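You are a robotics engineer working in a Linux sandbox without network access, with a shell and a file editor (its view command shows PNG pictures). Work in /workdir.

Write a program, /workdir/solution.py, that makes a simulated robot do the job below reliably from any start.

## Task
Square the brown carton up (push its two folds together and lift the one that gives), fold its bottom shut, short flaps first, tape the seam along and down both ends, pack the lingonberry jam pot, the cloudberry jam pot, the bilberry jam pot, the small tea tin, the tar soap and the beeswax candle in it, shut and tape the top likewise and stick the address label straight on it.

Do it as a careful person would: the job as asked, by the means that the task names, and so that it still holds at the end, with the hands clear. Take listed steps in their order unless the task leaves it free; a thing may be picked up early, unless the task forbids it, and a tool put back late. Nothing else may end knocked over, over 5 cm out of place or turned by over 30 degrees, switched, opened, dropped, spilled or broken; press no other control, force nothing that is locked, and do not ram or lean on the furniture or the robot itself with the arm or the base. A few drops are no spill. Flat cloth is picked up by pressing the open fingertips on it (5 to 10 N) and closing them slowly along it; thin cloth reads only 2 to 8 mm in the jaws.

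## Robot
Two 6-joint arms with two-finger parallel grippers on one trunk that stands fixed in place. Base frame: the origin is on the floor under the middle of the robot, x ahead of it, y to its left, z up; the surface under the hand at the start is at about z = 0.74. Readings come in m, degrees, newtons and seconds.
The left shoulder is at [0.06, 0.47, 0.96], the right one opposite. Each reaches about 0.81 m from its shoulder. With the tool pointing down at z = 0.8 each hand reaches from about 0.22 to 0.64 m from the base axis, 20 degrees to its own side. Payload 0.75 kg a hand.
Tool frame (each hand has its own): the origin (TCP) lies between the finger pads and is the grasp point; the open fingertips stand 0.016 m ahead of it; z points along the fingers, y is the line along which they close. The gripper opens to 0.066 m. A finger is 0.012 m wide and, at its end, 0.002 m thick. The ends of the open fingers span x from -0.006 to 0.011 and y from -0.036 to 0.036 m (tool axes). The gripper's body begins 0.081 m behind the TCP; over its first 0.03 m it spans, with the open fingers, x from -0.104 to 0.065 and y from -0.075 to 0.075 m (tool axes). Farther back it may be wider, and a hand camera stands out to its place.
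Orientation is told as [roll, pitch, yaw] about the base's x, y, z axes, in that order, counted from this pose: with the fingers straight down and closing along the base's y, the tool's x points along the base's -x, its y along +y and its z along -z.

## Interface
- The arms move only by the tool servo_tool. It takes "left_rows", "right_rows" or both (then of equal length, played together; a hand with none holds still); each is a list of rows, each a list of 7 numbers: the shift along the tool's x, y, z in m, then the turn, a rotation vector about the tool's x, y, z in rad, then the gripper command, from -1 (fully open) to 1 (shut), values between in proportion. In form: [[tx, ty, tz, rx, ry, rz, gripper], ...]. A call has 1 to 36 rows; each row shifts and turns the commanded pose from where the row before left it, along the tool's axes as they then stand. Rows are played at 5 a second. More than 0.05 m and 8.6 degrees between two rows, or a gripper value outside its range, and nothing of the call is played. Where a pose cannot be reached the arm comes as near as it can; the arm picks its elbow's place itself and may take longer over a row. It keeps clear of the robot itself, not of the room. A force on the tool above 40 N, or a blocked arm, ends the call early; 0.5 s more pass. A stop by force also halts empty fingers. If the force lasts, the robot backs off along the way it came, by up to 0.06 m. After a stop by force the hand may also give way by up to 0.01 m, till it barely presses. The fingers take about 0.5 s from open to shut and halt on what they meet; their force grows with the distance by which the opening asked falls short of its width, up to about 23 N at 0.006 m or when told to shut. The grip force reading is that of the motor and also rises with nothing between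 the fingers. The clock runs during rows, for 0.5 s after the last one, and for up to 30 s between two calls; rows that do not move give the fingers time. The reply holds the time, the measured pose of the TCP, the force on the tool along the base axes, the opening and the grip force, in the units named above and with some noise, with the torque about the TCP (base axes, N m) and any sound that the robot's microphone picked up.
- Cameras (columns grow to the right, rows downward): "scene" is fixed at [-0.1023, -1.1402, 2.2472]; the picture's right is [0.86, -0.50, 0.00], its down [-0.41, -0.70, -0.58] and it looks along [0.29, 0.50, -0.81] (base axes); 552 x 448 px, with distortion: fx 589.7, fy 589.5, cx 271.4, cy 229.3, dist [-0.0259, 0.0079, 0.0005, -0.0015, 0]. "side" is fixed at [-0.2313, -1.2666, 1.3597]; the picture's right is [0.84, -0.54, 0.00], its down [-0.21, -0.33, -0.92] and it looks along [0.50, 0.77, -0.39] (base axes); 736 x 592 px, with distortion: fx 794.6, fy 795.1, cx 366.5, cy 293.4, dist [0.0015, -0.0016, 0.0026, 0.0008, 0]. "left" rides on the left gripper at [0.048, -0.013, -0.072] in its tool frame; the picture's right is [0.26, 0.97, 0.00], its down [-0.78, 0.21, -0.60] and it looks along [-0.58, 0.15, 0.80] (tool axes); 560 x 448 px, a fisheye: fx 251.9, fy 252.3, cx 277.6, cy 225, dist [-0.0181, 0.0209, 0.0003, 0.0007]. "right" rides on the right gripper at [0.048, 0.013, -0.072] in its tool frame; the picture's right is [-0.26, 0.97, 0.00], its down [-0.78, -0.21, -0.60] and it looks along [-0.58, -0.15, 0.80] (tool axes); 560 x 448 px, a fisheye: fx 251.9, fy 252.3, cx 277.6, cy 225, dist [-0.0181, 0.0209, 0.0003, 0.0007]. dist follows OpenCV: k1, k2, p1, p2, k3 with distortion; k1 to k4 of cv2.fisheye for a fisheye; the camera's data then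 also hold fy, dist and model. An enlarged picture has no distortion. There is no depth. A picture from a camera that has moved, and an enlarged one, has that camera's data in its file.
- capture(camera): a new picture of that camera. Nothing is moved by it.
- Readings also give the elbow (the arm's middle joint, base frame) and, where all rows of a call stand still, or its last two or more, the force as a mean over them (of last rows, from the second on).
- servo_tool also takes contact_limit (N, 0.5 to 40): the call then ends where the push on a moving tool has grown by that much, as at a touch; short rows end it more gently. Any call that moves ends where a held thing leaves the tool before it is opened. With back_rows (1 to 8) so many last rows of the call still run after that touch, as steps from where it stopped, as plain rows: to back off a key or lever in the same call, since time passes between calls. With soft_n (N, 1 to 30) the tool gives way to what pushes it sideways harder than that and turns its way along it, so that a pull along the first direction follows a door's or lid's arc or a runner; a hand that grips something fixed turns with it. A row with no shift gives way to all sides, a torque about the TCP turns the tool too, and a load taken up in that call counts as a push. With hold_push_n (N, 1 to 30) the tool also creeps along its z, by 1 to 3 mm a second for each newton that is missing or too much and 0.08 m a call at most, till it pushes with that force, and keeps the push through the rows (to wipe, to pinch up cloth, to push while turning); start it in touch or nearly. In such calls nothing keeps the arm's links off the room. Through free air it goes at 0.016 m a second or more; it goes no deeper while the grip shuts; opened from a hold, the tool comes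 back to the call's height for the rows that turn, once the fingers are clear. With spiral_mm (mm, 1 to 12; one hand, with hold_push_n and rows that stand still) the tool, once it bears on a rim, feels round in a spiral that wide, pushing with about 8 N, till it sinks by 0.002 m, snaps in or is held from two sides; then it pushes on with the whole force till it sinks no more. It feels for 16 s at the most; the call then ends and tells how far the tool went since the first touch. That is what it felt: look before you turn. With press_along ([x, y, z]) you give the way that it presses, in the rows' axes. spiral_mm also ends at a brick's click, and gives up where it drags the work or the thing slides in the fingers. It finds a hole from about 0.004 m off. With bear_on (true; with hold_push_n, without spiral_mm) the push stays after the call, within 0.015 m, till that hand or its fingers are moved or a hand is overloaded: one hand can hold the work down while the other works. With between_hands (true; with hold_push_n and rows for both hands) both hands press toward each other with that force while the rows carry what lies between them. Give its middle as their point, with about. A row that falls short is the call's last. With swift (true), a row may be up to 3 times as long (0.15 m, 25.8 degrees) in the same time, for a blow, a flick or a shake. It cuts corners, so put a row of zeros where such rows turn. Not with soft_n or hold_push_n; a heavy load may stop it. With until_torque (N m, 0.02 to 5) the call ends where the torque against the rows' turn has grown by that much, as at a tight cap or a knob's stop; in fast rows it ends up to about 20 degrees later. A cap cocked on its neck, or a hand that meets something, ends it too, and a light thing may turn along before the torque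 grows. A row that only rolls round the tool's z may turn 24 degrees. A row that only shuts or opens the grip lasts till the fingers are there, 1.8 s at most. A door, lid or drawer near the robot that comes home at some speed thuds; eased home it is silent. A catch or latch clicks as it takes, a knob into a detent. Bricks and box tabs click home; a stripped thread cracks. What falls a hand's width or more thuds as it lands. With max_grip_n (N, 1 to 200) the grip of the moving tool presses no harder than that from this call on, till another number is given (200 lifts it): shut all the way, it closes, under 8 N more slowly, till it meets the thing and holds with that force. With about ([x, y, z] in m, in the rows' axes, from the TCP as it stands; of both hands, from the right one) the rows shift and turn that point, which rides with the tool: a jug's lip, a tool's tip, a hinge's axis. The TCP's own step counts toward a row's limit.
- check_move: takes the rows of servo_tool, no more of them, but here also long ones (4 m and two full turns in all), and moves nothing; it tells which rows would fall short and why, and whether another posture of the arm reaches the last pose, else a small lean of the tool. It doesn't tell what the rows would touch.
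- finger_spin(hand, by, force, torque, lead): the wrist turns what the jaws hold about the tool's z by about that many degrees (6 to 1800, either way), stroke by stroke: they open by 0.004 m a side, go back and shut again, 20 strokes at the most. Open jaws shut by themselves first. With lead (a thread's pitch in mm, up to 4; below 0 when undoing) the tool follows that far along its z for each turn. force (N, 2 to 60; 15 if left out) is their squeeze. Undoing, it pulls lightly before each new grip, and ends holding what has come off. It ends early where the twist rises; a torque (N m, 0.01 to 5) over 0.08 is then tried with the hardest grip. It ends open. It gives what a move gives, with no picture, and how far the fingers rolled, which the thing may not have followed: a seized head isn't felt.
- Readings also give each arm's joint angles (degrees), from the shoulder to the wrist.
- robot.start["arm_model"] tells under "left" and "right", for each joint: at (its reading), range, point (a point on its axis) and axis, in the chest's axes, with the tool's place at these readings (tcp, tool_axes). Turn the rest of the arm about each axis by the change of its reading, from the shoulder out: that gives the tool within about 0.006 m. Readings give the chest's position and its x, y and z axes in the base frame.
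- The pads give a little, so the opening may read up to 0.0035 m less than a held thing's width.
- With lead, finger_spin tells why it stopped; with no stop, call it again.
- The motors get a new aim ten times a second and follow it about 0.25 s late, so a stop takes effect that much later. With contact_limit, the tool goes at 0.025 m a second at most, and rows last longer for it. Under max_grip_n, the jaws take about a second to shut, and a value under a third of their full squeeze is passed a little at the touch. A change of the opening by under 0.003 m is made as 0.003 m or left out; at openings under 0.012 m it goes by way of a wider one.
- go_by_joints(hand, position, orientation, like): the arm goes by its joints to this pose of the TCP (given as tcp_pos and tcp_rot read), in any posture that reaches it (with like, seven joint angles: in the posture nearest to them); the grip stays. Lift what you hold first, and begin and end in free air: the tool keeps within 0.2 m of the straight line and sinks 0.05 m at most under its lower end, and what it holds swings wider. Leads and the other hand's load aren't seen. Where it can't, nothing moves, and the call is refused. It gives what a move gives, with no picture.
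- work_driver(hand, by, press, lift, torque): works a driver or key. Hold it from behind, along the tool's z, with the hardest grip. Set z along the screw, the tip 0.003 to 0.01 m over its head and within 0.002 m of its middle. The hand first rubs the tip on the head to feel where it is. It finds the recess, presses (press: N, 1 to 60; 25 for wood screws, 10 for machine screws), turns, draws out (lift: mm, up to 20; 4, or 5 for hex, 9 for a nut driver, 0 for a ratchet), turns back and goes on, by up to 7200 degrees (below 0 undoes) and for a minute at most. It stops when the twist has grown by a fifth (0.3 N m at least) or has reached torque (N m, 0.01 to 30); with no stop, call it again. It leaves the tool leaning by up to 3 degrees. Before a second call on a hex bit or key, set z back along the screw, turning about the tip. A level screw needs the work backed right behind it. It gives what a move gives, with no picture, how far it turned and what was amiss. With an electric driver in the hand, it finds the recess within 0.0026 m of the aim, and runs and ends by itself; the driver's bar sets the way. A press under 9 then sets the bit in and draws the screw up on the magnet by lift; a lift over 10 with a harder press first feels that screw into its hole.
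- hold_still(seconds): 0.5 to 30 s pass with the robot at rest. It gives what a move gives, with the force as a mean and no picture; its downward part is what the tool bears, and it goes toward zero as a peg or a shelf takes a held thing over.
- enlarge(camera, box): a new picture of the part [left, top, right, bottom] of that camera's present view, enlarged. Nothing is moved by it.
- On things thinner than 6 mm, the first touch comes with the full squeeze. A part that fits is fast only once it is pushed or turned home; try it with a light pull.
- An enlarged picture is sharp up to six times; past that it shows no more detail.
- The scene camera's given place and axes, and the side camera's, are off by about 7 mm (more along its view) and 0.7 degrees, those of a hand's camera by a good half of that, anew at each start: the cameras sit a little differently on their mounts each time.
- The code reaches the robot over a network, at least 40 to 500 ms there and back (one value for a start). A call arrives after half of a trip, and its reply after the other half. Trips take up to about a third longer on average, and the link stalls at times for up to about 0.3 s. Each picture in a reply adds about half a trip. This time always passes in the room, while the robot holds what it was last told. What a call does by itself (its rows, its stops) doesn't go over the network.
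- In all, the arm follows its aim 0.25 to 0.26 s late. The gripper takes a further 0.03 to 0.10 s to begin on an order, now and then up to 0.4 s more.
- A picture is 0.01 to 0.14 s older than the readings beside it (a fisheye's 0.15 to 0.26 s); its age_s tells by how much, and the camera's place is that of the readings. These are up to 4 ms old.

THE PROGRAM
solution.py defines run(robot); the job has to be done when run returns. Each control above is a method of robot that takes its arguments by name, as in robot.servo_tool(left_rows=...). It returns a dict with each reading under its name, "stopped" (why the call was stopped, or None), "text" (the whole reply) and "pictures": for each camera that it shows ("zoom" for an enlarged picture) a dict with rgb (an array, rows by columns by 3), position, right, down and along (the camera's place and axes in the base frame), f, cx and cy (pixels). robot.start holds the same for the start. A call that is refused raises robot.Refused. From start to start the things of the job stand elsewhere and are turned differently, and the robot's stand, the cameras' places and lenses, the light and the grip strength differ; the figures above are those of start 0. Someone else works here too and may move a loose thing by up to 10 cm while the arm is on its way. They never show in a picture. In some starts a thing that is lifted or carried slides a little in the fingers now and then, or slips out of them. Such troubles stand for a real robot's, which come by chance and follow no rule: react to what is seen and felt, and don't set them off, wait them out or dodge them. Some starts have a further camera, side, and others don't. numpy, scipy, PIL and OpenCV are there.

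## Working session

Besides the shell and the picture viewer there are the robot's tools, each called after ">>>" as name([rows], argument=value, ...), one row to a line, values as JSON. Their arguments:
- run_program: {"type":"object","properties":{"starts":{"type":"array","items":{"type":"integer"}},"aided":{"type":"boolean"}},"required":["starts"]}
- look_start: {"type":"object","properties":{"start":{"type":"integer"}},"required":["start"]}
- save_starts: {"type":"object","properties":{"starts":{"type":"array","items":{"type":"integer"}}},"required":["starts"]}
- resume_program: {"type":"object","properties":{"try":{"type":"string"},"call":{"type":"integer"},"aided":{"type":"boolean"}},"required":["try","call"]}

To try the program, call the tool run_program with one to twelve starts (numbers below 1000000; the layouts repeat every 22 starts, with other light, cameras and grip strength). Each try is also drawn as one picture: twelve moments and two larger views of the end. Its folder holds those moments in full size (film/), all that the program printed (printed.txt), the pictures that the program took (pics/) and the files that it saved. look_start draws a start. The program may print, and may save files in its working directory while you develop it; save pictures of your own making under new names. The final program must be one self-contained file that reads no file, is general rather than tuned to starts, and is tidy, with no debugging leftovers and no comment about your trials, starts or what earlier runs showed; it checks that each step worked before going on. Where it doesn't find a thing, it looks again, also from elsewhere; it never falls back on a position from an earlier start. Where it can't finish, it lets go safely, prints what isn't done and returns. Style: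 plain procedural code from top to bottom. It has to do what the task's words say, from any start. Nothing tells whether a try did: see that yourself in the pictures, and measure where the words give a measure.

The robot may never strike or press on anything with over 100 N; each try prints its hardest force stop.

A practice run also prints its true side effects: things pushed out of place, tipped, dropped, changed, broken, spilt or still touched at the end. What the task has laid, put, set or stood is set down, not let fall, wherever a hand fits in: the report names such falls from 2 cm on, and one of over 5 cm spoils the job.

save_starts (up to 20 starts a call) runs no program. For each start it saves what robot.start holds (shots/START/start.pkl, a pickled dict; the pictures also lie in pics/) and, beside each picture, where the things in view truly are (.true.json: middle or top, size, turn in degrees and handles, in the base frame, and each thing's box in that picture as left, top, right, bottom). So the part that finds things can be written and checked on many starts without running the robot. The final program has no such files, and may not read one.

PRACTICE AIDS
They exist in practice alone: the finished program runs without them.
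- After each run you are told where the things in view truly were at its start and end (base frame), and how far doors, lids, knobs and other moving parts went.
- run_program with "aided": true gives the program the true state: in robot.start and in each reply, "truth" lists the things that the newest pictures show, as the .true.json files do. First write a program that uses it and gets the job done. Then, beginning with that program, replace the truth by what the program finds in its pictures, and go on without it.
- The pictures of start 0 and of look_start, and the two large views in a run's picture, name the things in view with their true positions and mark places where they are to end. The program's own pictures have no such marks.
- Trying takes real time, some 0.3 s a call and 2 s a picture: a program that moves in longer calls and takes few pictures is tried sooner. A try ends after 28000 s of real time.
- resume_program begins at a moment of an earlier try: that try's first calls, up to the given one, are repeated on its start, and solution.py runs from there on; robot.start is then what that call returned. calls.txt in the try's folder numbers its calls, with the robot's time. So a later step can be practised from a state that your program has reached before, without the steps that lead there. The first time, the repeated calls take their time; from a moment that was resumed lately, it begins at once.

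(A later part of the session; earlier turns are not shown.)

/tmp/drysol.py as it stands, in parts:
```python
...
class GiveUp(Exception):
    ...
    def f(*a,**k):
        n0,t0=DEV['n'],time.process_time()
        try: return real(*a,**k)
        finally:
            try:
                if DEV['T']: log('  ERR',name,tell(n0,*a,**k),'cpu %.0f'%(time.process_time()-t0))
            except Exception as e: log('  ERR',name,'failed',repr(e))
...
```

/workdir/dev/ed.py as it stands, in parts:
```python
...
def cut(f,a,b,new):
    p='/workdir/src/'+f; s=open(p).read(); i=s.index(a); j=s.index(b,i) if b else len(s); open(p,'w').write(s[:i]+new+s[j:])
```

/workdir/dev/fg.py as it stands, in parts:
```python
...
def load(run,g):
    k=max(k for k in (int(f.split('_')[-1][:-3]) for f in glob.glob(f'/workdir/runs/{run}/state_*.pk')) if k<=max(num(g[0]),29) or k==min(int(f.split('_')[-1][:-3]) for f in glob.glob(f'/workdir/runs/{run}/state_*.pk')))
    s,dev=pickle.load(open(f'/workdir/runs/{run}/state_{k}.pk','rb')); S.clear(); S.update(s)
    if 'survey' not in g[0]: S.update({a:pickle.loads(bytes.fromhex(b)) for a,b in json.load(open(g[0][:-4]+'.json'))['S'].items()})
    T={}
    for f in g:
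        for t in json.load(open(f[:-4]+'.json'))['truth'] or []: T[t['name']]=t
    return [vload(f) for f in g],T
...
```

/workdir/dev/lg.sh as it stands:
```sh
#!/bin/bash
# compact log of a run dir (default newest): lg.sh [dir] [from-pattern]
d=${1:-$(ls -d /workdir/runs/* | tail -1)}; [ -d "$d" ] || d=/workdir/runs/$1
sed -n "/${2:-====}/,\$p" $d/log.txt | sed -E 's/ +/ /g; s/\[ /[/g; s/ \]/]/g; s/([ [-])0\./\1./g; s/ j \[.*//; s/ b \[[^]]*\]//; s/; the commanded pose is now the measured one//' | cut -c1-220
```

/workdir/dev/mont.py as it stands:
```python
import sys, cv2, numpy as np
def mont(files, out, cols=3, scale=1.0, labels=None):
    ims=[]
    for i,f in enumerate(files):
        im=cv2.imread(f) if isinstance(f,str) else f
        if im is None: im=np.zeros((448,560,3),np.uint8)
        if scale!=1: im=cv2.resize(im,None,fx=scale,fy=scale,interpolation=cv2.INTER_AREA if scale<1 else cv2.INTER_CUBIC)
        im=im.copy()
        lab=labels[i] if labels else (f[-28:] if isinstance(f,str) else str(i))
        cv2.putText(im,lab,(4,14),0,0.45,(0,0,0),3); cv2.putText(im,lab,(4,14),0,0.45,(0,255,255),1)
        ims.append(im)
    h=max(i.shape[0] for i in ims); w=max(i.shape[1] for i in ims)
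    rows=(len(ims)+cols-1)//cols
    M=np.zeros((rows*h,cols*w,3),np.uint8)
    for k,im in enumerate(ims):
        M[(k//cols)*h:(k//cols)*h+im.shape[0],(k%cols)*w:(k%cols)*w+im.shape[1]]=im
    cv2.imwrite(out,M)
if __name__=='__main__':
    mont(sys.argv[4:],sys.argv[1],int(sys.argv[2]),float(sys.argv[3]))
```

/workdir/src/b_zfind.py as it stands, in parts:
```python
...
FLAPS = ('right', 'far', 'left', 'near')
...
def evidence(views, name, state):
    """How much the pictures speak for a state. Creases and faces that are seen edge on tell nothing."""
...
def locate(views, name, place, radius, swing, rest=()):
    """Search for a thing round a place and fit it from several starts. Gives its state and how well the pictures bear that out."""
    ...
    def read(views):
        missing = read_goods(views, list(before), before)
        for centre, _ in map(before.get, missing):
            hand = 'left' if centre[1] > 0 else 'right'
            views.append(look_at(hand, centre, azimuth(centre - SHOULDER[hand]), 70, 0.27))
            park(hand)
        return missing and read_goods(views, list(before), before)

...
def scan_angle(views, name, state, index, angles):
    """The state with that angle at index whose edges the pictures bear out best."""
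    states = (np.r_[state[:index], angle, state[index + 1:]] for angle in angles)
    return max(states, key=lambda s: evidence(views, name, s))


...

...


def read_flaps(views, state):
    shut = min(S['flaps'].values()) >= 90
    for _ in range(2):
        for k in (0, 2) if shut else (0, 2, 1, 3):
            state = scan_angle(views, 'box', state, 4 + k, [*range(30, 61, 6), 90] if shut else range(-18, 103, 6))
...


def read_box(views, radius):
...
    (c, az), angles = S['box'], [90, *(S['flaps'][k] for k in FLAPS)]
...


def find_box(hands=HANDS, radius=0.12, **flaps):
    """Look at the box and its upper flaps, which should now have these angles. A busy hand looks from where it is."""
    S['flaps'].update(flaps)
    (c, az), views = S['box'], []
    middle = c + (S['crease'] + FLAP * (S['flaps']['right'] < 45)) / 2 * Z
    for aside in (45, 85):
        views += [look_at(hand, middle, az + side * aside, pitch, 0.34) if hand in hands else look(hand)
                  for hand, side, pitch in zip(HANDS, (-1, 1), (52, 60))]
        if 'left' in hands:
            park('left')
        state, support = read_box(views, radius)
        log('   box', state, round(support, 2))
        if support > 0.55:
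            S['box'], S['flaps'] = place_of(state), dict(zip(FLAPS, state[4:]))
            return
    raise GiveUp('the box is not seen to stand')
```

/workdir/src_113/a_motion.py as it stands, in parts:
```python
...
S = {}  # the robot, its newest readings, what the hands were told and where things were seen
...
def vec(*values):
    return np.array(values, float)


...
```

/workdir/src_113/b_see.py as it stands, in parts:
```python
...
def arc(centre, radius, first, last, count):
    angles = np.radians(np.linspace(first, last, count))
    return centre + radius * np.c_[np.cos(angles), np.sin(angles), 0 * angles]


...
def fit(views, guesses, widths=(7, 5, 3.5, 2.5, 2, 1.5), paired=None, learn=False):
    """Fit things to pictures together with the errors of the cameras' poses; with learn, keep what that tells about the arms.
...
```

```bash
cd /workdir && cat > /tmp/e1.py <<'EOF'
exec(open('/workdir/dev/ed.py').read())
cut('b_zfind.py','def read_flaps(views, state):','def find_box(','''def fit_box(views, start, widths=(7, 5, 3.5, 2.5, 2, 1.5)):
    """The box's state, the share of its outline that the pictures bear out, and the evidence for it."""
    state, support = fit(views, {'box': start}, widths)['box']
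    return state, support, evidence(views, 'box', state)


def read_flaps(views, state):
    shut = min(S['flaps'].values()) >= 90
    for _ in range(2):
        for k in (0, 2) if shut else (0, 2, 1, 3):
            state = scan_angle(views, 'box', state, 4 + k, [*range(30, 61, 6), 90] if shut else range(-18, 103, 6))
        state, *ratings = fit_box(views, state, (3, 2, 1.5))
    return state, *ratings


def read_box(views, radius):
    """The table's wooden rim can pass for card, so the box is also fitted from its last place, and from round a weak fit."""
    (c, az), angles = S['box'], [90, *(S['flaps'][k] for k in FLAPS)]
    found = [read_flaps(views, locate(views, 'box', S['box'], radius, 15, angles)[0]),
             read_flaps(views, fit_box(views, vec(*c[:2], az, *angles))[0])]
    state, support, _ = max(found, key=lambda f: f[2])
    if support < 0.8:
        fits = [fit_box(views, vec(*p[:2], state[2], *angles)) for p in arc(vec(*state[:2], 0), 0.022, 0, 315, 8)]
        found.append(read_flaps(views, max(fits, key=lambda f: f[1] * f[2])[0]))
    return max(found, key=lambda f: f[2])[:2]


''')
EOF
python3 /tmp/e1.py; sed -n '/^def fit_box/,/^def find_box/p' src/b_zfind.py | tail -8; grep -n "gun_has_slid" -A12 src/e_tape.py | sed -n 1,75p; cat dev/src.py | head
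```

```text
    state, support, _ = max(found, key=lambda f: f[2])
    if support < 0.8:
        fits = [fit_box(views, vec(*p[:2], state[2], *angles)) for p in arc(vec(*state[:2], 0), 0.022, 0, 315, 8)]
        found.append(read_flaps(views, max(fits, key=lambda f: f[1] * f[2])[0]))
    return max(found, key=lambda f: f[2])[:2]


def find_box(hands=HANDS, radius=0.12, **flaps):
24:def gun_has_slid():
25-    """A handle that has slid through the fingers looks narrower to the hand's camera. The gun then hangs askew."""
26-    view = look('right')
27-    width = np.median((view['tint'][120:200, 200:420, 0] > 0.8).sum(axis=1)) / view['f']
28-    log('   handle', width)
29-    return width < 0.28
30-
31-
32-def take_gun():
33-    """Bring the gun beside the box. Should it slip, it is taken anew, and later put back where it lay first."""
34-    home = None
35-    for attempt in range(7):
36-        path = easiest_gun_path(85)
--
54:            if attempt > 2 or not gun_has_slid():
55-                return
56-            put_gun_back()
57-    raise GiveUp('the tape gun could not be taken')
58-
59-
60-def swing_gun(pose):
61-    """Carry the gun to a pose by turning the wrist's joints evenly, which keeps the gun hanging."""
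62-    for _ in range(3):
63-        start, q0 = S['aim']['right'], joints('right')
64-        q1 = min(postures('right', *pose[:2])[1], key=lambda q: abs(q[4] - q0[4]))
65-        w0, w1 = (p - WRIST_TO_TCP * R[:, 2] for p, R, *_ in (start, pose))
66-        ways = []
import glob,sys,numpy as np
exec('\n'.join(open(f).read() for f in sorted(glob.glob('/workdir/src/*.py'))))
np.set_printoptions(precision=3,suppress=True,linewidth=160)
def easy(h,ways): return round(max(ease_along(h,q,ways) for q in postures(h,*ways[0][:2])[1]))
```

```bash
cd /workdir && cat src/g_label.py; bash dev/lg.sh 114_start110 '==== *stick_label' | cut -c1-190 | head -60
```

```text
# ---------------------------------------------------------------- labelling

LABEL_END, LABEL_HEIGHT, LABEL_HOLD = 0.057, 0.075, 0.013  # half its length, its height on the feeder, how deep it is pinched


def label_pose(point, az, hold, opening):
    """The fingertips at a point, one above the other, for a label that runs toward az."""
    pitch, swivel, roll = hold
    R = pointing(az, pitch, roll) @ turn(Y, swivel)
    return point - R @ vec(0.002, 0, 0.016), R, grip_for(opening)


def peeling_path(hold):
    middle, az = S['label']
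    steps = ((-0.04, 0.1, 0.04), (-0.02, 0.0, 0.04), (LABEL_HOLD, 0.0, 0.04), (-0.005, 0.025, 0), (-0.04, 0.07, 0), (-0.06, 0.15, 0))
    return [label_pose(middle + (along - LABEL_END) * heading(az) + (LABEL_HEIGHT + up) * Z, az, hold, opening) for along, up, opening in steps]


def laying_path(hold, c, az):
    """The label's free end touches the lid first; the fingers then come down on an arc about it."""
    steps = ((-0.02, 0.13), (-0.02, 0.075), (-0.028, 0.048), (-0.036, 0.028), (LABEL_HOLD - LABEL_END, 0.012))
    return [label_pose(c + along * heading(az) + (LOW + up) * Z, az, hold, 0) for along, up in steps]


def plan_label(c, az):
    """The hand and its hold that can both peel the label off its feeder and lay it on a box at that place."""
    blocks, rated = fixtures() + [box_block(c, az)], []
    for hand in HANDS:
        for hold in ((pitch, swivel, roll) for pitch in (30, 38) for swivel in (0, 20, -20, 35, -35) for roll in (90, -90)):
            peel, lay = peeling_path(hold), laying_path(hold, c, az)
            room = min([room_for(pose, blocks[4:]) for pose in peel] + [room_for(pose, blocks[:-1]) for pose in lay])
            easy = best_posture(hand, peel + lay)[0] if room > 0.012 else 0
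            if easy > 2:
                rated.append((min(room, 0.025) + 0.001 * min(easy, 12) - 0.0002 * (hold[0] + abs(hold[1])), hand, hold))
    return max(rated)[1:] if rated else None


def labelling_place():
    """A place to the box's right or ahead of it where the label can be laid on it, even if the pushes miss a little."""
    c = S['box'][0]
    for slack in (0.015, 0.005):
        for ahead, y in grid((0, 0.025, 0.045, 0.065), (-0.265, -0.24, -0.215)):
            goal = vec(c[0] + ahead, y if y < c[1] - 0.015 else c[1], TABLE)
            room = clearance(goal + grid((-LONG, LONG), (-SHORT, 0, SHORT), [0]), fixtures()).min()
            if room > 0.015 and all(plan_label(goal + slack * miss, 0) for miss in (-X - Y, Y - X, 0 * X)):
                return goal
    raise GiveUp('the label is out of reach')


def push_box(hand, way, half, length, pitches):
    """Push the shut box squarely by the wall that is half away from its middle."""
    c, d = S['box'][0], heading(way)
    first, last = c - (half + 0.028) * d + 0.06 * Z, c + (length - half) * d + 0.06 * Z
    points = (first + 0.11 * Z, first, last, last - 0.025 * d, last - 0.025 * d + 0.13 * Z)
    paths = [[tip_at(point, pointing(way, pitch)) for point in points] for pitch in pitches]
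    path = max(paths, key=lambda ways: min(best_posture(hand, ways)[0], 5))
    log('push box', hand, c, length)
    park('left' if hand == 'right' else 'right')
    travel(hand, *path)
    go(hand, path[1], speed=0.1)
    trim(hand)
    go(hand, path[2], speed=0.06)
    go(hand, *path[3:])
    S['box'] = (c + length * d, 0.0)


def push_box_aside():
    ahead, left, _ = labelling_place() - S['box'][0]
    if left:
        push_box('left', -90, SHORT, -left, [35])
    if ahead:
        push_box('right', 0, LONG, ahead, [72, 80, 88])
    find_box()


def press_label():
    """Dab the label down with both fingertips, from end to end."""
    c, az = S['box']
    plans = [(hand, [tip_at(c + along * heading(az) + (LOW + 0.02) * Z, pointing(az + way, pitch), grip_for(0.04))
                     for along in (0.042, 0.014, -0.014, -0.042)])
             for hand in HANDS for way, pitch in ((0, 90), (180, 90), (0, 75))]
    hand, dabs = max(plans, key=lambda plan: min(best_posture(*plan)[0], 15))
    park('left' if hand == 'right' else 'right')
    travel(hand, raised(dabs[0], 0.08), *dabs)
    for dab in dabs:
        go(hand, dab, speed=0.1)
        trim(hand)
        go(hand, raised(dab, -0.02 - 0.008), speed=0.04, rest=3)
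        go(hand, raised(dab, 0.015), speed=0.1, rest=0)
    peek_label()
    lift_off(hand)


def label_on_feeder(hand):
    """Whether the label is seen where it was. From the side, its place along its length is not sure."""
    middle, az = S['label']
    state, support = locate([look(hand)], 'label', S['label'], 0.015, 5)
    log('   label on feeder', state, support)
    along, across, _ = np.abs((place_of(state)[0] - middle) @ turn(Z, az))
    return support > 0.6 and along < 0.028 and across < 0.012


def peel_label():
    """Pinch the label's free end and peel it off the feeder. Gives the hand and its hold."""
    deeper = 0
    for _ in range(10):
        plan = plan_label(*S['box'])
        log('label plan', plan)
        if plan is None:
            push_box_aside()
            continue
        hand, hold = plan
        park('left' if hand == 'right' else 'right')
        travel(hand, *peeling_path(hold), *laying_path(hold, *S['box']))
        if not still_there(hand, 'label'):
            continue
        peel = [(p + deeper * heading(S['label'][1]), *rest) for p, *rest in peeling_path(hold)]
        go(hand, peel[1])
        trim(hand)
        if label_on_feeder(hand):
            go(hand, peel[1], peel[2], speed=0.04)
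            set_grip(hand, SHUT, rest=5)
            log('   pinched', gap(hand))
            if gap(hand) > 0.003:  # the feeder's lip is in the fingers too
                deeper -= 0.006
                go(hand, peel[2], rest=5)
            elif go(hand, *peel[3:], speed=0.05) and not label_on_feeder(hand):
                return hand, hold
            else:
                deeper += 0.005
                continue
        go(hand, peel[1], peel[0], speed=0.06)
    raise GiveUp('the label does not come off its feeder')


def stick_label():
    hand, hold = peel_label()
    lay = laying_path(hold, *S['box'])
    go(hand, *lay[:2], speed=0.1)
    trim(hand)
    peek_label(hand)
    go(hand, *lay[2:], speed=0.03)
    press_down(hand, 3, 0 * Z, rest=7)
    peek_label(hand)
    p, R = S['aim'][hand]
    go(hand, (p + 0.006 * Z, R, grip_for(0.012)), rest=4)
    shift(hand, 0.004 * Z - 0.045 * heading(S['box'][1]), speed=0.03)
    lift_off(hand)
    press_label()
    c, az = S['box']
    state, support = locate([look_at('right', c + LOW * Z, az, 80, 0.2)], 'stuck', (c, az), 0.04, 15)
    log('   stuck', state, support)
    if support < 0.5:
        raise GiveUp('the label is not seen on the lid')
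    if abs(state[2] - az) > 10:
        raise GiveUp('the label sits askew')
==== stick_label 773 t1512 06:22:56
label plan None
push box left [.38 -.109 .74] .1561525829792643
[774] t1515 T park:1124 r p [.357 -.47 1.055] e [-3 0 -5] [0 1 0] F [-6 1 -4] gap 66
[775] t1517 T push_box:2318 l p [.38 .01 .916] e [0 2 -3] [0 0 0] F [3 -1 4] gap 66
[776] t1519 push_box:2319 l p [.379 .011 .804] e [-1 3 -5] [0 0 0] F [-1 1 2] gap 66
[777] t1523 push_box:2321 l p [.384 -.168 .799] e [4 7 -11] [1 1 0] F [-12 19 5] gap 66
[778] t1526 push_box:2322 l p [.378 -.15 .907] e [-2 1 -33] [3 1 0] F [0 0 -6] gap 66
[779] t1528 T look_at:905 l p [.232 -.12 1.033] e [0 -3 -25] [2 1 0] F [3 -15 2] gap 66
[781] t1530 T look_at:905 r p [.26 -.387 1.081] e [0 -2 -3] [0 1 0] F [4 0 4] gap 66
[783] t1532 T park:1124 l p [.363 .319 1.053] e [3 -1 -7] [1 1 0] F [10 -4 3] gap 66
 box [.373 -.26 -.182 92.876 91.045 96.282 106.339 82.128] .96
 ERR find_box -1,+0,-.2 tilt 90 f96/? n82/90 l106/90 r91/90 at [.373 -.26] -0 cpu 3
label plan ('right', (38, 0, 90))
 detour right (0, .06)
[784] t1536 travel:306 r p [.259 -.386 1.08] e [-1 -1 -4] [0 1 0] F [2 -1 2] gap 40
[786] t1540 travel:316 r p [.488 -.039 .92] e [-2 -2 -5] [0 1 0] F [0 1 4] gap 40
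[786] t1540 T peel_label:2373 r p [.488 -.039 .92] e [-2 -2 -5] [0 1 0] F [0 1 4] gap 40
 label [.602 -.044 -4.11] .93
 ERR still_there label +3,+2,-.1 cpu 0
[788] t1542 peel_label:2377 r p [.509 -.039 .815] e [-4 -3 -10] [-1 1 0] F [-7 -9 5] gap 40
 label on feeder [.594 -.042 -3.889] .8375474821342387
[790] t1545 peel_label:2380 r p [.546 -.038 .822] e [0 -1 -3] [0 0 0] F [-8 -11 4] gap 40
[791] t1547 peel_label:2381 r p [.545 -.035 .826] e [-1 3 1] [0 0 0] F [-8 -6 8] gap 5
 pinched .0048
[792] t1550 peel_label:2385 r p [.55 -.038 .825] e [3 -1 0] [1 0 0] F [0 3 3] gap 40
[793] t1553 peel_label:2391 r p [.496 -.035 .903] e [3 -1 -22] [-2 1 0] F [2 2 -6] gap 40
label plan ('right', (38, 0, -90))
[794] t1557 T peel_label:2373 r p [.491 -.04 .901] e [-2 -2 -24] [-2 1 0] F [9 12 -6] gap 40
 label [.602 -.047 -5.131] .91
 ERR still_there label +2,-2,-.1 cpu 0
[796] t1560 peel_label:2377 r p [.502 -.044 .814] e [-5 -3 -11] [-1 1 0] F [-7 -8 5] gap 40
 label on feeder [.61 -.049 -4.787] .8998243187371167
[798] t1562 peel_label:2380 r p [.541 -.044 .824] e [1 -1 -1] [0 0 0] F [-9 -11 3] gap 40
[799] t1565 peel_label:2381 r p [.542 -.044 .827] e [2 -1 2] [-1 0 0] F [-8 -6 7] gap 4
 pinched .0044
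[800] t1567 peel_label:2385 r p [.544 -.045 .825] e [4 -1 0] [0 0 0] F [-1 1 2] gap 40
[801] t1570 peel_label:2391 r p [.491 -.041 .908] e [4 -2 -17] [-1 1 0] F [4 7 -5] gap 40
label plan ('right', (38, 0, -90))
[802] t1571 T peel_label:2373 r p [.49 -.041 .907] e [-3 -1 -18] [-1 1 0] F [0 0 -2] gap 40
 label [.603 -.047 -4.911] .91
 ERR still_there label +3,-2,+0.1 cpu 0
[804] t1573 peel_label:2377 r p [.496 -.042 .817] e [-5 -2 -8] [-1 1 0] F [-4 -6 4] gap 40
 label on feeder [.6 -.048 -4.671] .8986456756737
[806] t1576 peel_label:2380 r p [.534 -.044 .822] e [0 -1 -2] [0 0 0] F [-8 -11 4] gap 40
[807] t1578 peel_label:2381 r p [.533 -.043 .823] e [-1 0 -2] [0 0 0] F [-9 -10 5] gap 2
 pinched .0018
[808] !! ['stopped in row 8 (right hand): the held thing left the tool']
[808] t1581 peel_label:2386 r p [.502 -.042 .854] e [0 0 0] [0 0 0] F [0 1 1] gap 0
label plan ('right', (38, 0, -90))
[809] t1582 travel:306 r p [.502 -.042 .853] e [0 1 -1] [0 0 0] F [5 7 0] gap 40
[810] t1583 T peel_label:2373 r p [.491 -.043 .899] e [-2 -4 -26] [-2 1 0] F [2 3 -6] gap 40
 label [.58 -.045 -3.152] .91
 ERR still_there label +0,-2,-.2 cpu 0
label plan ('right', (38, 0, 90))
[812] t1588 T peel_label:2373 r p [.47 -.04 .9] e [-1 -3 -24] [-2 2 0] F [9 12 -4] gap 40
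 label [.579 -.041 -3.758] .89
 ERR still_there label -1,+2,-.8 cpu 0
[814] t1590 peel_label:2377 r p [.477 -.038 .817] e [-6 -5 -8] [-1 1 0] F [-6 -9 3] gap 40
 label on feeder [.567 -.039 -3.012] .8207229404598787
```

```bash
cd /workdir && bash dev/lg.sh 114_start110 '==== *stick_label' | cut -c1-150 | sed -n '61,200p' | grep -E "pinched|label \[|feeder|!!|GAVE|plan"; ls runs/114_start110/p*stick_label* | sed 's/.*\///' | tr '\n' ' '; grep -h "pinched" runs/1[01]*_start*/log.txt | awk '{printf "%s ", $2}'
```

```text
 pinched .0025
[818] !! ['stopped in row 5 (right hand): the held thing left the tool']
label plan ('right', (38, 0, 90))
 label [.601 -.052 -16.166] .94
label plan ('right', (38, 0, -90))
 label [.599 -.057 -15.759] .93
 label on feeder [.598 -.056 -15.501] .8734965377789506
 pinched .0064
label plan ('right', (38, 0, -90))
 label [.552 -.044 -12.295] .89
label plan ('right', (38, 0, -90))
 label [.549 -.043 -11.996] .79
 label on feeder [.54 -.041 -12.392] .7703171233332472
 pinched .0
 label on feeder [.55 -.042 -12.551] .8559229155920919
GAVE UP the label does not come off its feeder
p780_stick_label_left.json p780_stick_label_left.png p782_stick_label_right.json p782_stick_label_right.png p787_stick_label_right.json p787_stick_label_right.png p789_stick_label_right.json p789_stick_label_right.png p795_stick_label_right.json p795_stick_label_right.png p797_stick_label_right.json p797_stick_label_right.png p803_stick_label_right.json p803_stick_label_right.png p805_stick_label_right.json p805_stick_label_right.png p811_stick_label_right.json p811_stick_label_right.png p813_stick_label_right.json p813_stick_label_right.png p815_stick_label_right.json p815_stick_label_right.png p821_stick_label_right.json p821_stick_label_right.png p823_stick_label_right.json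 p823_stick_label_right.png p825_stick_label_right.json p825_stick_label_right.png p831_stick_label_right.json p831_stick_label_right.png p833_stick_label_right.json p833_stick_label_right.png p835_stick_label_right.json p835_stick_label_right.png p839_stick_label_right.json p839_stick_label_right.png 0.006 0.003 0.0 0.0 0.0 0.0002 0.0007 0.0 0.0 0.0002 0.0 0.0 0.0019 0.0001 0.0002 0.0016 0.0 0.0 0.0 0.0 0.0003 0.0001 0.0 0.0 0.0003 0.0002 0.0042 0.0046 0.0023 0.0038 0.0015 0.0011 0.003 0.0 0.0035 0.0 0.0048 0.0044 0.0018 0.0025 0.0064 0.0 0.0 0.0 
```

```bash
cd /workdir && d=runs/114_start110; python3 dev/mont.py /tmp/m.png 3 1 $d/p787*.png $d/p789*.png $d/p797*.png $d/p805*.png $d/p815*.png $d/p839*.png; python3 - <<'EOF'
import json,glob
for n in (787,789,797,805,811,815,821,831,839):
    f=glob.glob(f'/workdir/runs/114_start110/p{n}_*.json')[0]; p=json.load(open(f))
    print(n,[(t['name'],t['centre'],t.get('yaw'),t.get('size')) for t in p['truth'] if 'label' in t['name'] or 'feed' in t['name']])
EOF
```

```text
787 [('address label', [0.599, -0.046, 0.815], -94.0, [0.076, 0.114, 0.0]), ('label feeder', [0.625, -0.048, 0.777], -94.0, [0.12, 0.118, 0.075])]
789 [('address label', [0.599, -0.046, 0.815], -94.0, [0.076, 0.114, 0.0]), ('label feeder', [0.625, -0.048, 0.777], -94.0, [0.12, 0.118, 0.075])]
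797 [('address label', [0.6, -0.045, 0.815], -95.0, [0.076, 0.114, 0.0]), ('label feeder', [0.625, -0.048, 0.777], -94.0, [0.12, 0.118, 0.075])]
805 [('address label', [0.6, -0.045, 0.815], -95.0, [0.076, 0.114, 0.0]), ('label feeder', [0.625, -0.047, 0.777], -94.0, [0.12, 0.118, 0.075])]
811 [('address label', [0.58, -0.043, 0.813], -93.0, [0.076, 0.114, 0.0]), ('label feeder', [0.625, -0.047, 0.777], -94.0, [0.12, 0.118, 0.075])]
815 [('address label', [0.58, -0.043, 0.813], -93.0, [0.076, 0.114, 0.0]), ('label feeder', [0.625, -0.047, 0.777], -94.0, [0.12, 0.118, 0.075])]
821 [('address label', [0.597, -0.054, 0.815], -106.0, [0.076, 0.114, 0.0]), ('label feeder', [0.625, -0.047, 0.777], -94.0, [0.12, 0.118, 0.075])]
831 [('address label', [0.554, -0.041, 0.811], -102.0, [0.076, 0.114, 0.0]), ('label feeder', [0.625, -0.047, 0.777], -94.0, [0.12, 0.118, 0.075])]
839 [('address label', [0.554, -0.041, 0.811], -102.0, [0.076, 0.114, 0.0]), ('label feeder', [0.625, -0.047, 0.777], -94.0, [0.12, 0.118, 0.075])]
```

View /tmp/m.png

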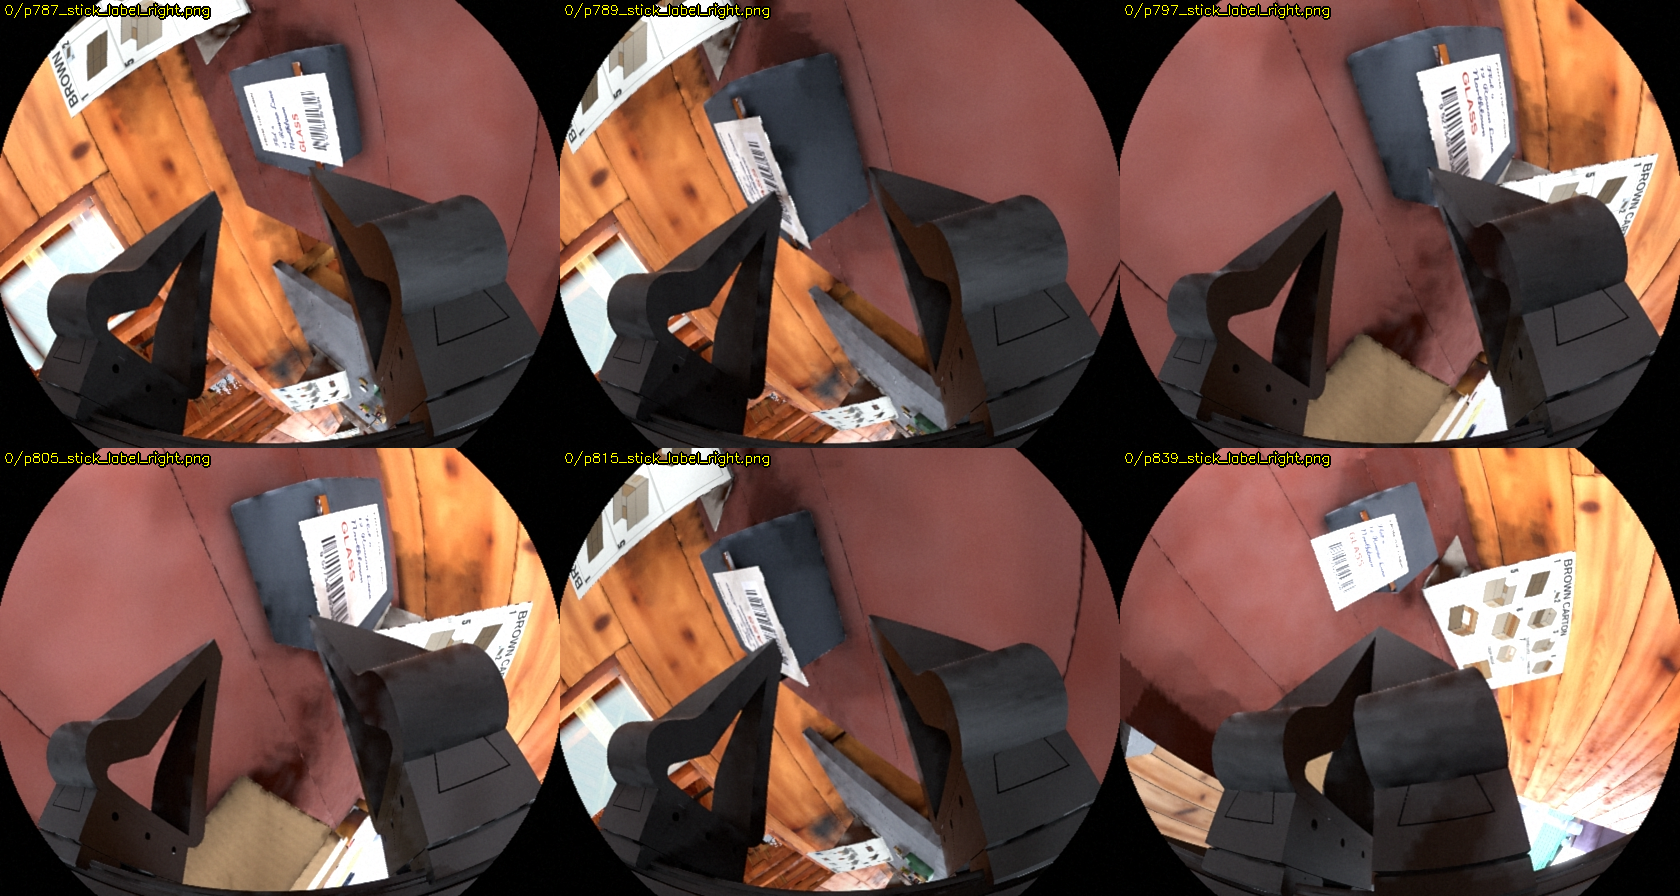

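```bash
cd /workdir && for d in runs/0[6-9]*_start* runs/1[01]*_start*; do [ -f $d/log.txt ] || continue; p=$(grep "pinched" $d/log.txt | awk '{printf "%.1f ", $2*1000}'); [ -n "$p" ] && echo "$(basename $d) $p $(grep 'label plan (' $d/log.txt | tail -1 | cut -c12-) $(grep -c 'left the tool' <(sed -n '/==== *stick_label/,$p' $d/log.txt))"; done | awk '{ if ($2>0.9 || $3+0>0.0) print }'
```

```text
099_start77 2.2  ('left', (30, 0, 90)) 0
100_start68 6.0 3.0  ('right', (38, 0, 90)) 0
101_start91 1.9  ('right', (30, 0, -90)) 0
101_start95 1.6  ('right', (38, 0, -90)) 0
114_start106 4.2 4.6 2.3 3.8 1.5 1.1 3.0  ('left', (30, 0, 90)) 3
114_start108 3.5 0.0  ('right', (38, 0, 90)) 0
114_start110 4.8 4.4 1.8 2.5 6.4 0.0  ('right', (38, 0, -90)) 2
```

```bash
cd /workdir && bash dev/lg.sh 114_start106 '==== *stick_label' | cut -c1-150 | grep -E "pinched|label \[|!!|GAVE|plan|peel_label:238[016]|stuck" | head -50; d=runs/114_start106;  python3 - <<'EOF'
import json,glob
for f in sorted(glob.glob('/workdir/runs/114_start106/p*stick_label*.json')):
    p=json.load(open(f))
    print(f[-28:],[(t['centre'],t.get('yaw')) for t in p['truth'] if 'label' in t['name'] or 'feed' in t['name']])
EOF
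grep -n "^def set_grip" -A10 src/a_motion.py; grep -n "^def move" -A48 src/a_motion.py
```

```text
label plan ('left', (30, 0, 90))
 label [.655 .128 -.297] .94
[774] t1507 peel_label:2380 l p [.596 .129 .821] e [-1 -1 -2] [0 0 0] F [-8 6 4] gap 40
[775] t1509 peel_label:2381 l p [.598 .128 .824] e [1 -2 1] [0 -1 0] F [-9 5 9] gap 4
 pinched .0042
label plan ('left', (30, 0, 90))
 label [.657 .127 .075] .94
[782] t1521 peel_label:2380 l p [.593 .13 .821] e [0 1 -2] [0 0 0] F [-7 7 4] gap 40
[783] t1523 peel_label:2381 l p [.593 .13 .821] e [0 1 -2] [0 0 0] F [-11 7 6] gap 5
 pinched .0046
label plan ('left', (30, 0, 90))
 label [.657 .127 .189] .94
[790] t1535 peel_label:2380 l p [.588 .129 .821] e [0 0 -2] [0 0 0] F [-7 8 4] gap 40
[791] t1537 peel_label:2381 l p [.589 .129 .822] e [1 0 -1] [0 0 0] F [-8 7 6] gap 2
 pinched .0023
[792] !! ['stopped in row 7 (left hand): the held thing left the tool']
[792] t1540 peel_label:2386 l p [.558 .131 .851] e [0 0 0] [0 0 0] F [-2 2 1] gap 0
label plan ('left', (30, 0, 90))
 label [.655 .13 .434] .94
[798] t1547 peel_label:2380 l p [.59 .131 .821] e [0 -1 -2] [0 0 0] F [-8 6 4] gap 40
[799] t1550 peel_label:2381 l p [.59 .13 .821] e [0 -1 -2] [0 0 0] F [-10 8 6] gap 4
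 pinched .0038
label plan ('left', (30, 0, 90))
 label [.656 .13 .353] .94
[806] t1561 peel_label:2380 l p [.585 .132 .821] e [1 1 -2] [0 0 0] F [-7 6 4] gap 40
[807] t1564 peel_label:2381 l p [.586 .132 .822] e [2 0 -1] [0 0 0] F [-8 5 5] gap 2
 pinched .0015
[808] !! ['stopped in row 7 (left hand): the held thing left the tool']
[808] t1566 peel_label:2386 l p [.557 .133 .848] e [0 0 0] [0 0 0] F [-2 2 1] gap 0
label plan ('left', (30, 0, 90))
 label [.639 .127 -7.465] .93
label plan ('left', (30, 0, 90))
 label [.639 .126 -7.587] .93
[816] t1576 peel_label:2380 l p [.573 .138 .821] e [-1 1 -2] [0 0 0] F [-7 6 4] gap 40
[817] t1578 peel_label:2381 l p [.574 .138 .822] e [-1 1 -1] [0 0 0] F [-7 5 4] gap 1
 pinched .0011
[818] !! ['stopped in row 6 (left hand): the held thing left the tool']
[818] t1580 peel_label:2386 l p [.551 .142 .843] e [0 0 0] [0 0 0] F [0 0 1] gap 0
label plan ('left', (30, 0, 90))
 label [.622 .121 -4.838] .93
[824] t1588 peel_label:2380 l p [.561 .128 .823] e [-1 -1 0] [0 0 0] F [-7 6 4] gap 40
[825] t1590 peel_label:2381 l p [.561 .127 .823] e [-1 -1 0] [0 0 0] F [-12 7 7] gap 3
 pinched .003
[826] t1595 peel_label:2386 l p [.492 .133 .959] e [3 -1 -14] [1 1 0] F [4 -3 -5] gap 0
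 stuck [.411 -.103 -8.031] .8996830313108783
6/p771_stick_label_left.json [([0.655, 0.13, 0.815], -90.0), ([0.681, 0.13, 0.777], -90.0)]
6/p773_stick_label_left.json [([0.655, 0.13, 0.815], -90.0), ([0.681, 0.13, 0.777], -90.0)]
6/p779_stick_label_left.json [([0.656, 0.129, 0.815], -90.0), ([0.681, 0.13, 0.777], -90.0)]
6/p781_stick_label_left.json [([0.656, 0.129, 0.815], -90.0), ([0.681, 0.13, 0.777], -90.0)]
6/p787_stick_label_left.json [([0.656, 0.129, 0.815], -90.0), ([0.681, 0.13, 0.777], -90.0)]
6/p789_stick_label_left.json [([0.656, 0.129, 0.815], -90.0), ([0.681, 0.13, 0.777], -90.0)]
6/p795_stick_label_left.json [([0.655, 0.132, 0.815], -89.0), ([0.681, 0.13, 0.777], -90.0)]
6/p797_stick_label_left.json [([0.655, 0.132, 0.815], -89.0), ([0.681, 0.13, 0.777], -90.0)]
6/p803_stick_label_left.json [([0.655, 0.132, 0.815], -89.0), ([0.681, 0.13, 0.777], -90.0)]
6/p805_stick_label_left.json [([0.655, 0.132, 0.815], -89.0), ([0.681, 0.13, 0.777], -90.0)]
6/p811_stick_label_left.json [([0.641, 0.128, 0.814], -97.0), ([0.681, 0.129, 0.777], -90.0)]
6/p813_stick_label_left.json [([0.641, 0.128, 0.814], -97.0), ([0.681, 0.129, 0.777], -90.0)]
6/p815_stick_label_left.json [([0.641, 0.128, 0.814], -97.0), ([0.681, 0.129, 0.777], -90.0)]
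6/p821_stick_label_left.json [([0.625, 0.123, 0.813], -94.0), ([0.68, 0.129, 0.777], -91.0)]
6/p823_stick_label_left.json [([0.625, 0.123, 0.813], -94.0), ([0.68, 0.129, 0.777], -91.0)]
6/p827_stick_label_left.json [([0.545, 0.127, 0.917], -96.0), ([0.68, 0.129, 0.777], -91.0)]
/p853_stick_label_right.json [([0.411, -0.101, 0.84], -98.0)]
240:def set_grip(hand, grip, rest=4):
241-    return go(hand, (*S['aim'][hand], grip), rest=rest)
242-
243-
244-def press_down(hand, push, offset, **options):
245-    """Move by an offset while the robot keeps a downward push. The aim follows as the tool creeps down."""
246-    p, R = S['aim'][hand]
247-    done = go(hand, (p + offset, R), hold_push_n=push, press_along=(R.T @ -Z).tolist(), **options)
248-    crept = tool(hand)[0][2] - S['aim'][hand][0][2]
249-    S['aim'][hand], S['told'][hand] = raised(S['aim'][hand], crept), raised(S['told'][hand], crept)
250-    return done
199:def move(left=None, right=None, speed=0.15, rate=38, rest=1, **options):
200-    """Lead the hands through lists of (position, axes[, grip]). Tells whether they were not stopped."""
201-    ways = {h: w for h, w in zip(HANDS, (left, right)) if w}
202-    rows, q = {h: [] for h in ways}, {h: joints(h) for h in ways}
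203-    for i in range(max(map(len, ways.values()))):
204-        goals = {}
205-        for h, w in ways.items():
206-            p, R, *grip = w[min(i, len(w) - 1)]
207-            for pose in between(S['aim'][h], (p, R), steps_for(S['aim'][h], (p, R), 0.04, 10)):
208-                q[h] = nearest_posture(h, *pose, q[h])[1]
209-            S['aim'][h] = (p, R)
210-            S['grip'][h] = grip[0] if grip else S['grip'][h]
211-            p, R = as_read(h, (p, R), q[h])
212-            goals[h] = (p + S['bias'][h][:3], spin(S['bias'][h][3:]) @ R)
213-        steps = max(steps_for(S['told'][h], goals[h], speed / 5, rate / 5) for h in ways)
214-        for h in ways:
215-            for p, R in between(S['told'][h], goals[h], steps):
216-                p0, R0 = S['told'][h]
217-                rows[h].append([*map(float, R0.T @ (p - p0)), *map(float, rotvec_of(R0.T @ R)), S['grip'][h]])
218-                S['told'][h] = (p, R)
219-    for h in ways:
220-        rows[h] += [[0.0] * 6 + [S['grip'][h]]] * rest
221-    for i in range(0, max(map(len, rows.values())), 36):
222-        reply = call('servo_tool', **{h + '_rows': r[i:i + 36] for h, r in rows.items()}, **options)
223-        if reply['stopped'] or 'out of reach' in reply['text']:
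224-            for h in ways:
225-                reset_aim(h, tool(h), read_tool(h))
226-            return False
227-    return True
228-
229-
230-def go(hand, *ways, **options):
231-    return move(**{hand: list(ways)}, **options)
232-
233-
234-def shift(hand, *offsets, **options):
235-    """Move the aim by offsets, each counted from where it is now."""
236-    p, R = S['aim'][hand]
237-    return go(hand, *[(p + d, R) for d in offsets], **options)
238-
239-
240-def set_grip(hand, grip, rest=4):
241-    return go(hand, (*S['aim'][hand], grip), rest=rest)
242-
243-
244-def press_down(hand, push, offset, **options):
245-    """Move by an offset while the robot keeps a downward push. The aim follows as the tool creeps down."""
246-    p, R = S['aim'][hand]
247-    done = go(hand, (p + offset, R), hold_push_n=push, press_along=(R.T @ -Z).tolist(), **options)
```

```bash
cd /workdir && grep -n "max_grip" src/*.py | cut -c1-160; for d in runs/0[89]*_start* runs/1[01]*_start*; do [ -f $d/log.txt ] || continue; sed -n '/==== *stick_label/,$p' $d/log.txt | grep -E "(stick|peel)_label.* gap ([1-9]|1[0-1])$" | head -3 | sed "s|^|$(basename $d) |" | cut -c1-140; done | head -30; grep -l "feeder.*\(moved\|out of place\|pushed\)" runs/*/*.txt 2>/dev/null | head
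```

```text
(no output)
```

```bash
cd /workdir && python3 - <<'EOF'
import cv2,glob
f=['runs/114_start110/p787_stick_label_right.png','runs/114_start110/p811_stick_label_right.png','runs/114_start110/p839_stick_label_right.png','runs/114_start110/p789_stick_label_right.png']
b=[(200,20,400,220),(200,20,400,220),(160,20,360,220),(130,50,330,250)]
import numpy as np
ims=[cv2.resize(cv2.imread(x)[y0:y1,x0:x1],None,fx=3,fy=3,interpolation=cv2.INTER_CUBIC) for x,(x0,y0,x1,y1) in zip(f,b)]
cv2.imwrite('/tmp/m.png',np.vstack([np.hstack(ims[:2]),np.hstack(ims[2:])]))
EOF
```

```text
(no output)
```

View /tmp/m.png

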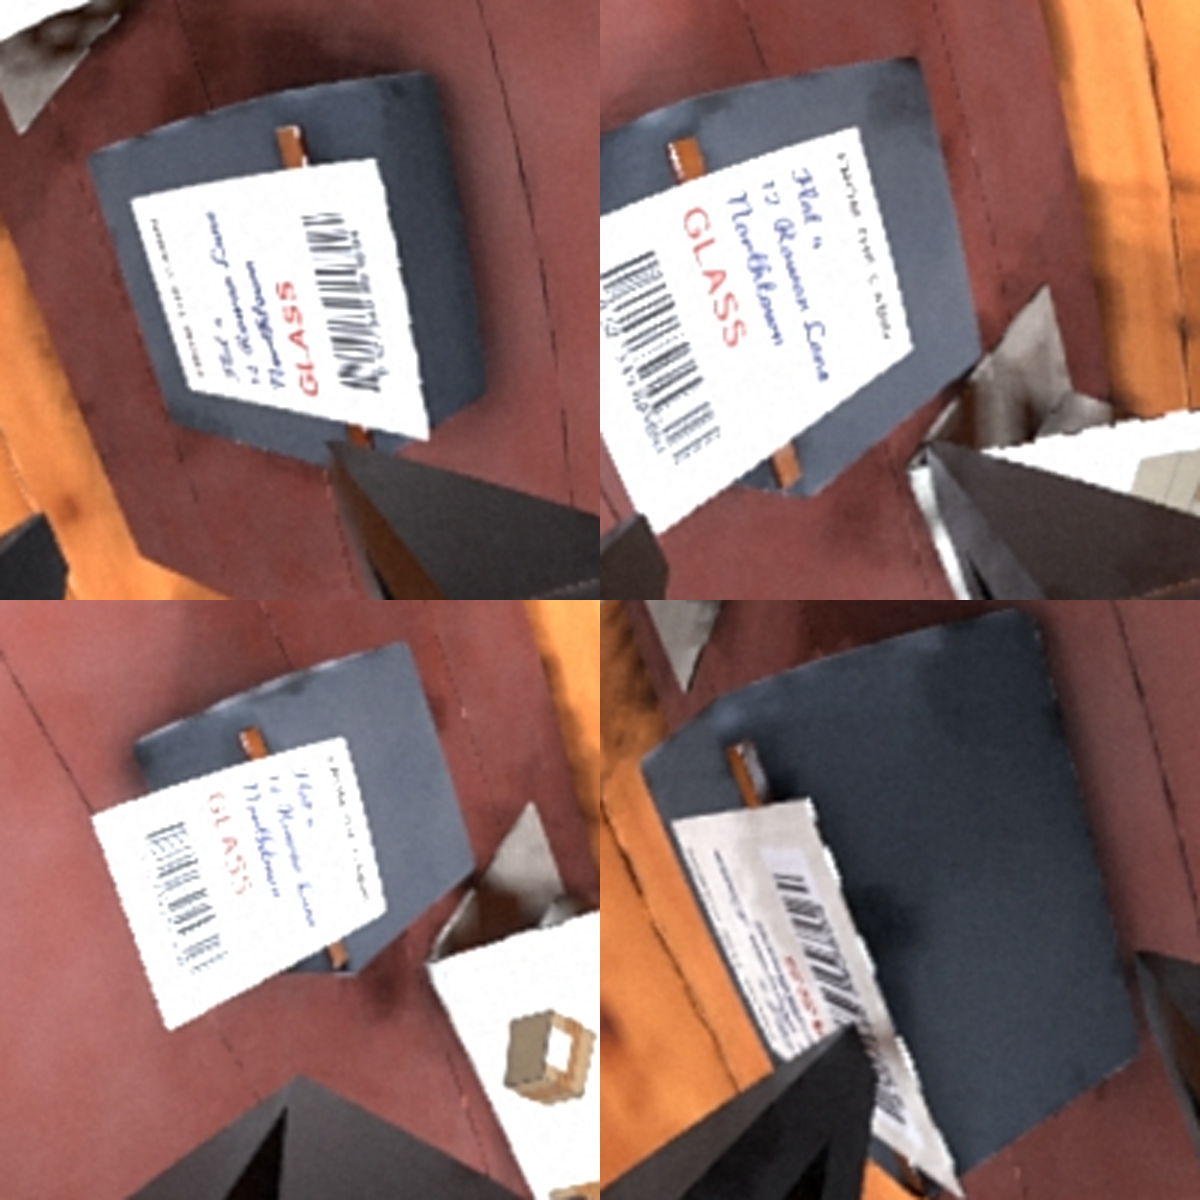

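```bash
cd /workdir && grep -n "lip" src_095/g_label.py src_098/g_label.py; ls runs/114_start106 | grep -v "^p[0-9]" | head -30 | tr '\n' ' '; echo; for d in runs/09[4-9]_start*; do f=$d/log.txt; [ -f $f ] || continue; sed -n '/==== *stick_label/,$p' $f | grep -E "GAVE|!!" | head -2 | sed "s|^|$(basename $d) |" | cut -c1-140; done; grep -h -i "label" runs/098_start*/printed.txt | sort | uniq -c; bash dev/lg.sh 100_start68 '==== *stick_label' | cut -c1-150 | grep -E "pinched|label \[|!!|GAVE|plan|peel_label|stuck" | head -20
```

```text
src_095/g_label.py:104:            if gap(hand) > 0.003:  # the feeder's lip is in the fingers too
src_098/g_label.py:124:            if gap(hand) > 0.003:  # the feeder's lip is in the fingers too
calls.txt film film.png log.txt pics printed.txt solution.py state_234.pk state_249.pk state_29.pk state_298.pk state_415.pk state_444.pk state_600.pk state_676.pk state_767.pk state_853.pk state_97.pk 
094_start34 [816] !! ['stopped in row 9 (left hand): the force on the tool passed its limit at 40 N (the readings are from after the stop); 
094_start34 GAVE UP the label sits askew
095_start46 GAVE UP the label is out of reach
095_start51 [734] !! ["right hand out of reach, approached as far as the arm can: row 8 (row 8: the arm would meet the robot's body; short b
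097_start46 [785] !! ['left hand out of reach, approached as far as the arm can: row 8 (row 8: joint 2 at its end (1 is at the shoulder); sh
097_start46 [786] !! ['left hand out of reach, approached as far as the arm can: row 1 (row 1: joint 2 at its end (1 is at the shoulder); sh
      1 Stopped: the box is not seen to stand. Not done: folding its top shut, taping its top, labelling it.
      1 Stopped: the flaps could not be shut. Not done: folding its top shut, taping its top, labelling it.
      1 Stopped: the lingonberry jam pot is not packed. Not done: packing it, folding its top shut, taping its top, labelling it.
      2 Stopped: the tape does not take on the seam. Not done: taping its top, labelling it.
      6 The box is packed, taped and labelled.
label plan None
[847] !! ["right hand out of reach, approached as far as the arm can: row 5 (row 5: the arm would meet the robot's body; short by .017 m and .0 degree
label plan ('right', (38, 0, 90))
[857] t1658 T peel_label:2341 r p [.397 -.028 .915] e [-3 -5 -10] [-1 1 0] F [-4 -10 1] gap 40
 label [.516 -.024 2.848] .93
[859] t1660 peel_label:2345 r p [.423 -.029 .819] e [-3 -2 -5] [-1 1 0] F [-2 -3 4] gap 40
[861] t1663 peel_label:2348 r p [.458 -.028 .822] e [-1 -3 -3] [-1 0 0] F [-6 -10 3] gap 40
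[862] t1665 peel_label:2349 r p [.459 -.027 .825] e [0 -2 0] [0 0 0] F [-9 -11 10] gap 6
 pinched .006
[863] t1667 peel_label:2353 r p [.462 -.028 .823] e [3 -3 -2] [0 0 0] F [-1 -4 3] gap 40
[864] t1671 peel_label:2359 r p [.409 -.031 .905] e [2 -3 -20] [-2 1 0] F [1 0 -7] gap 40
label plan ('right', (38, 0, 90))
[865] t1672 T peel_label:2341 r p [.407 -.03 .905] e [0 -3 -19] [-2 1 0] F [5 10 -4] gap 40
 label [.516 -.024 2.121] .93
[867] t1674 peel_label:2345 r p [.416 -.031 .817] e [-4 -5 -8] [-1 1 0] F [-5 -9 5] gap 40
[869] t1677 peel_label:2348 r p [.453 -.025 .825] e [0 0 0] [0 0 0] F [-6 -10 4] gap 40
[870] t1679 peel_label:2349 r p [.451 -.022 .826] e [-3 3 1] [0 0 0] F [-8 -10 7] gap 3
 pinched .003
[871] t1684 peel_label:2354 r p [.384 -.026 .958] e [3 1 -17] [-1 1 0] F [1 0 -6] gap 0
 stuck [.365 -.268 -.848] .9160526477524373
```

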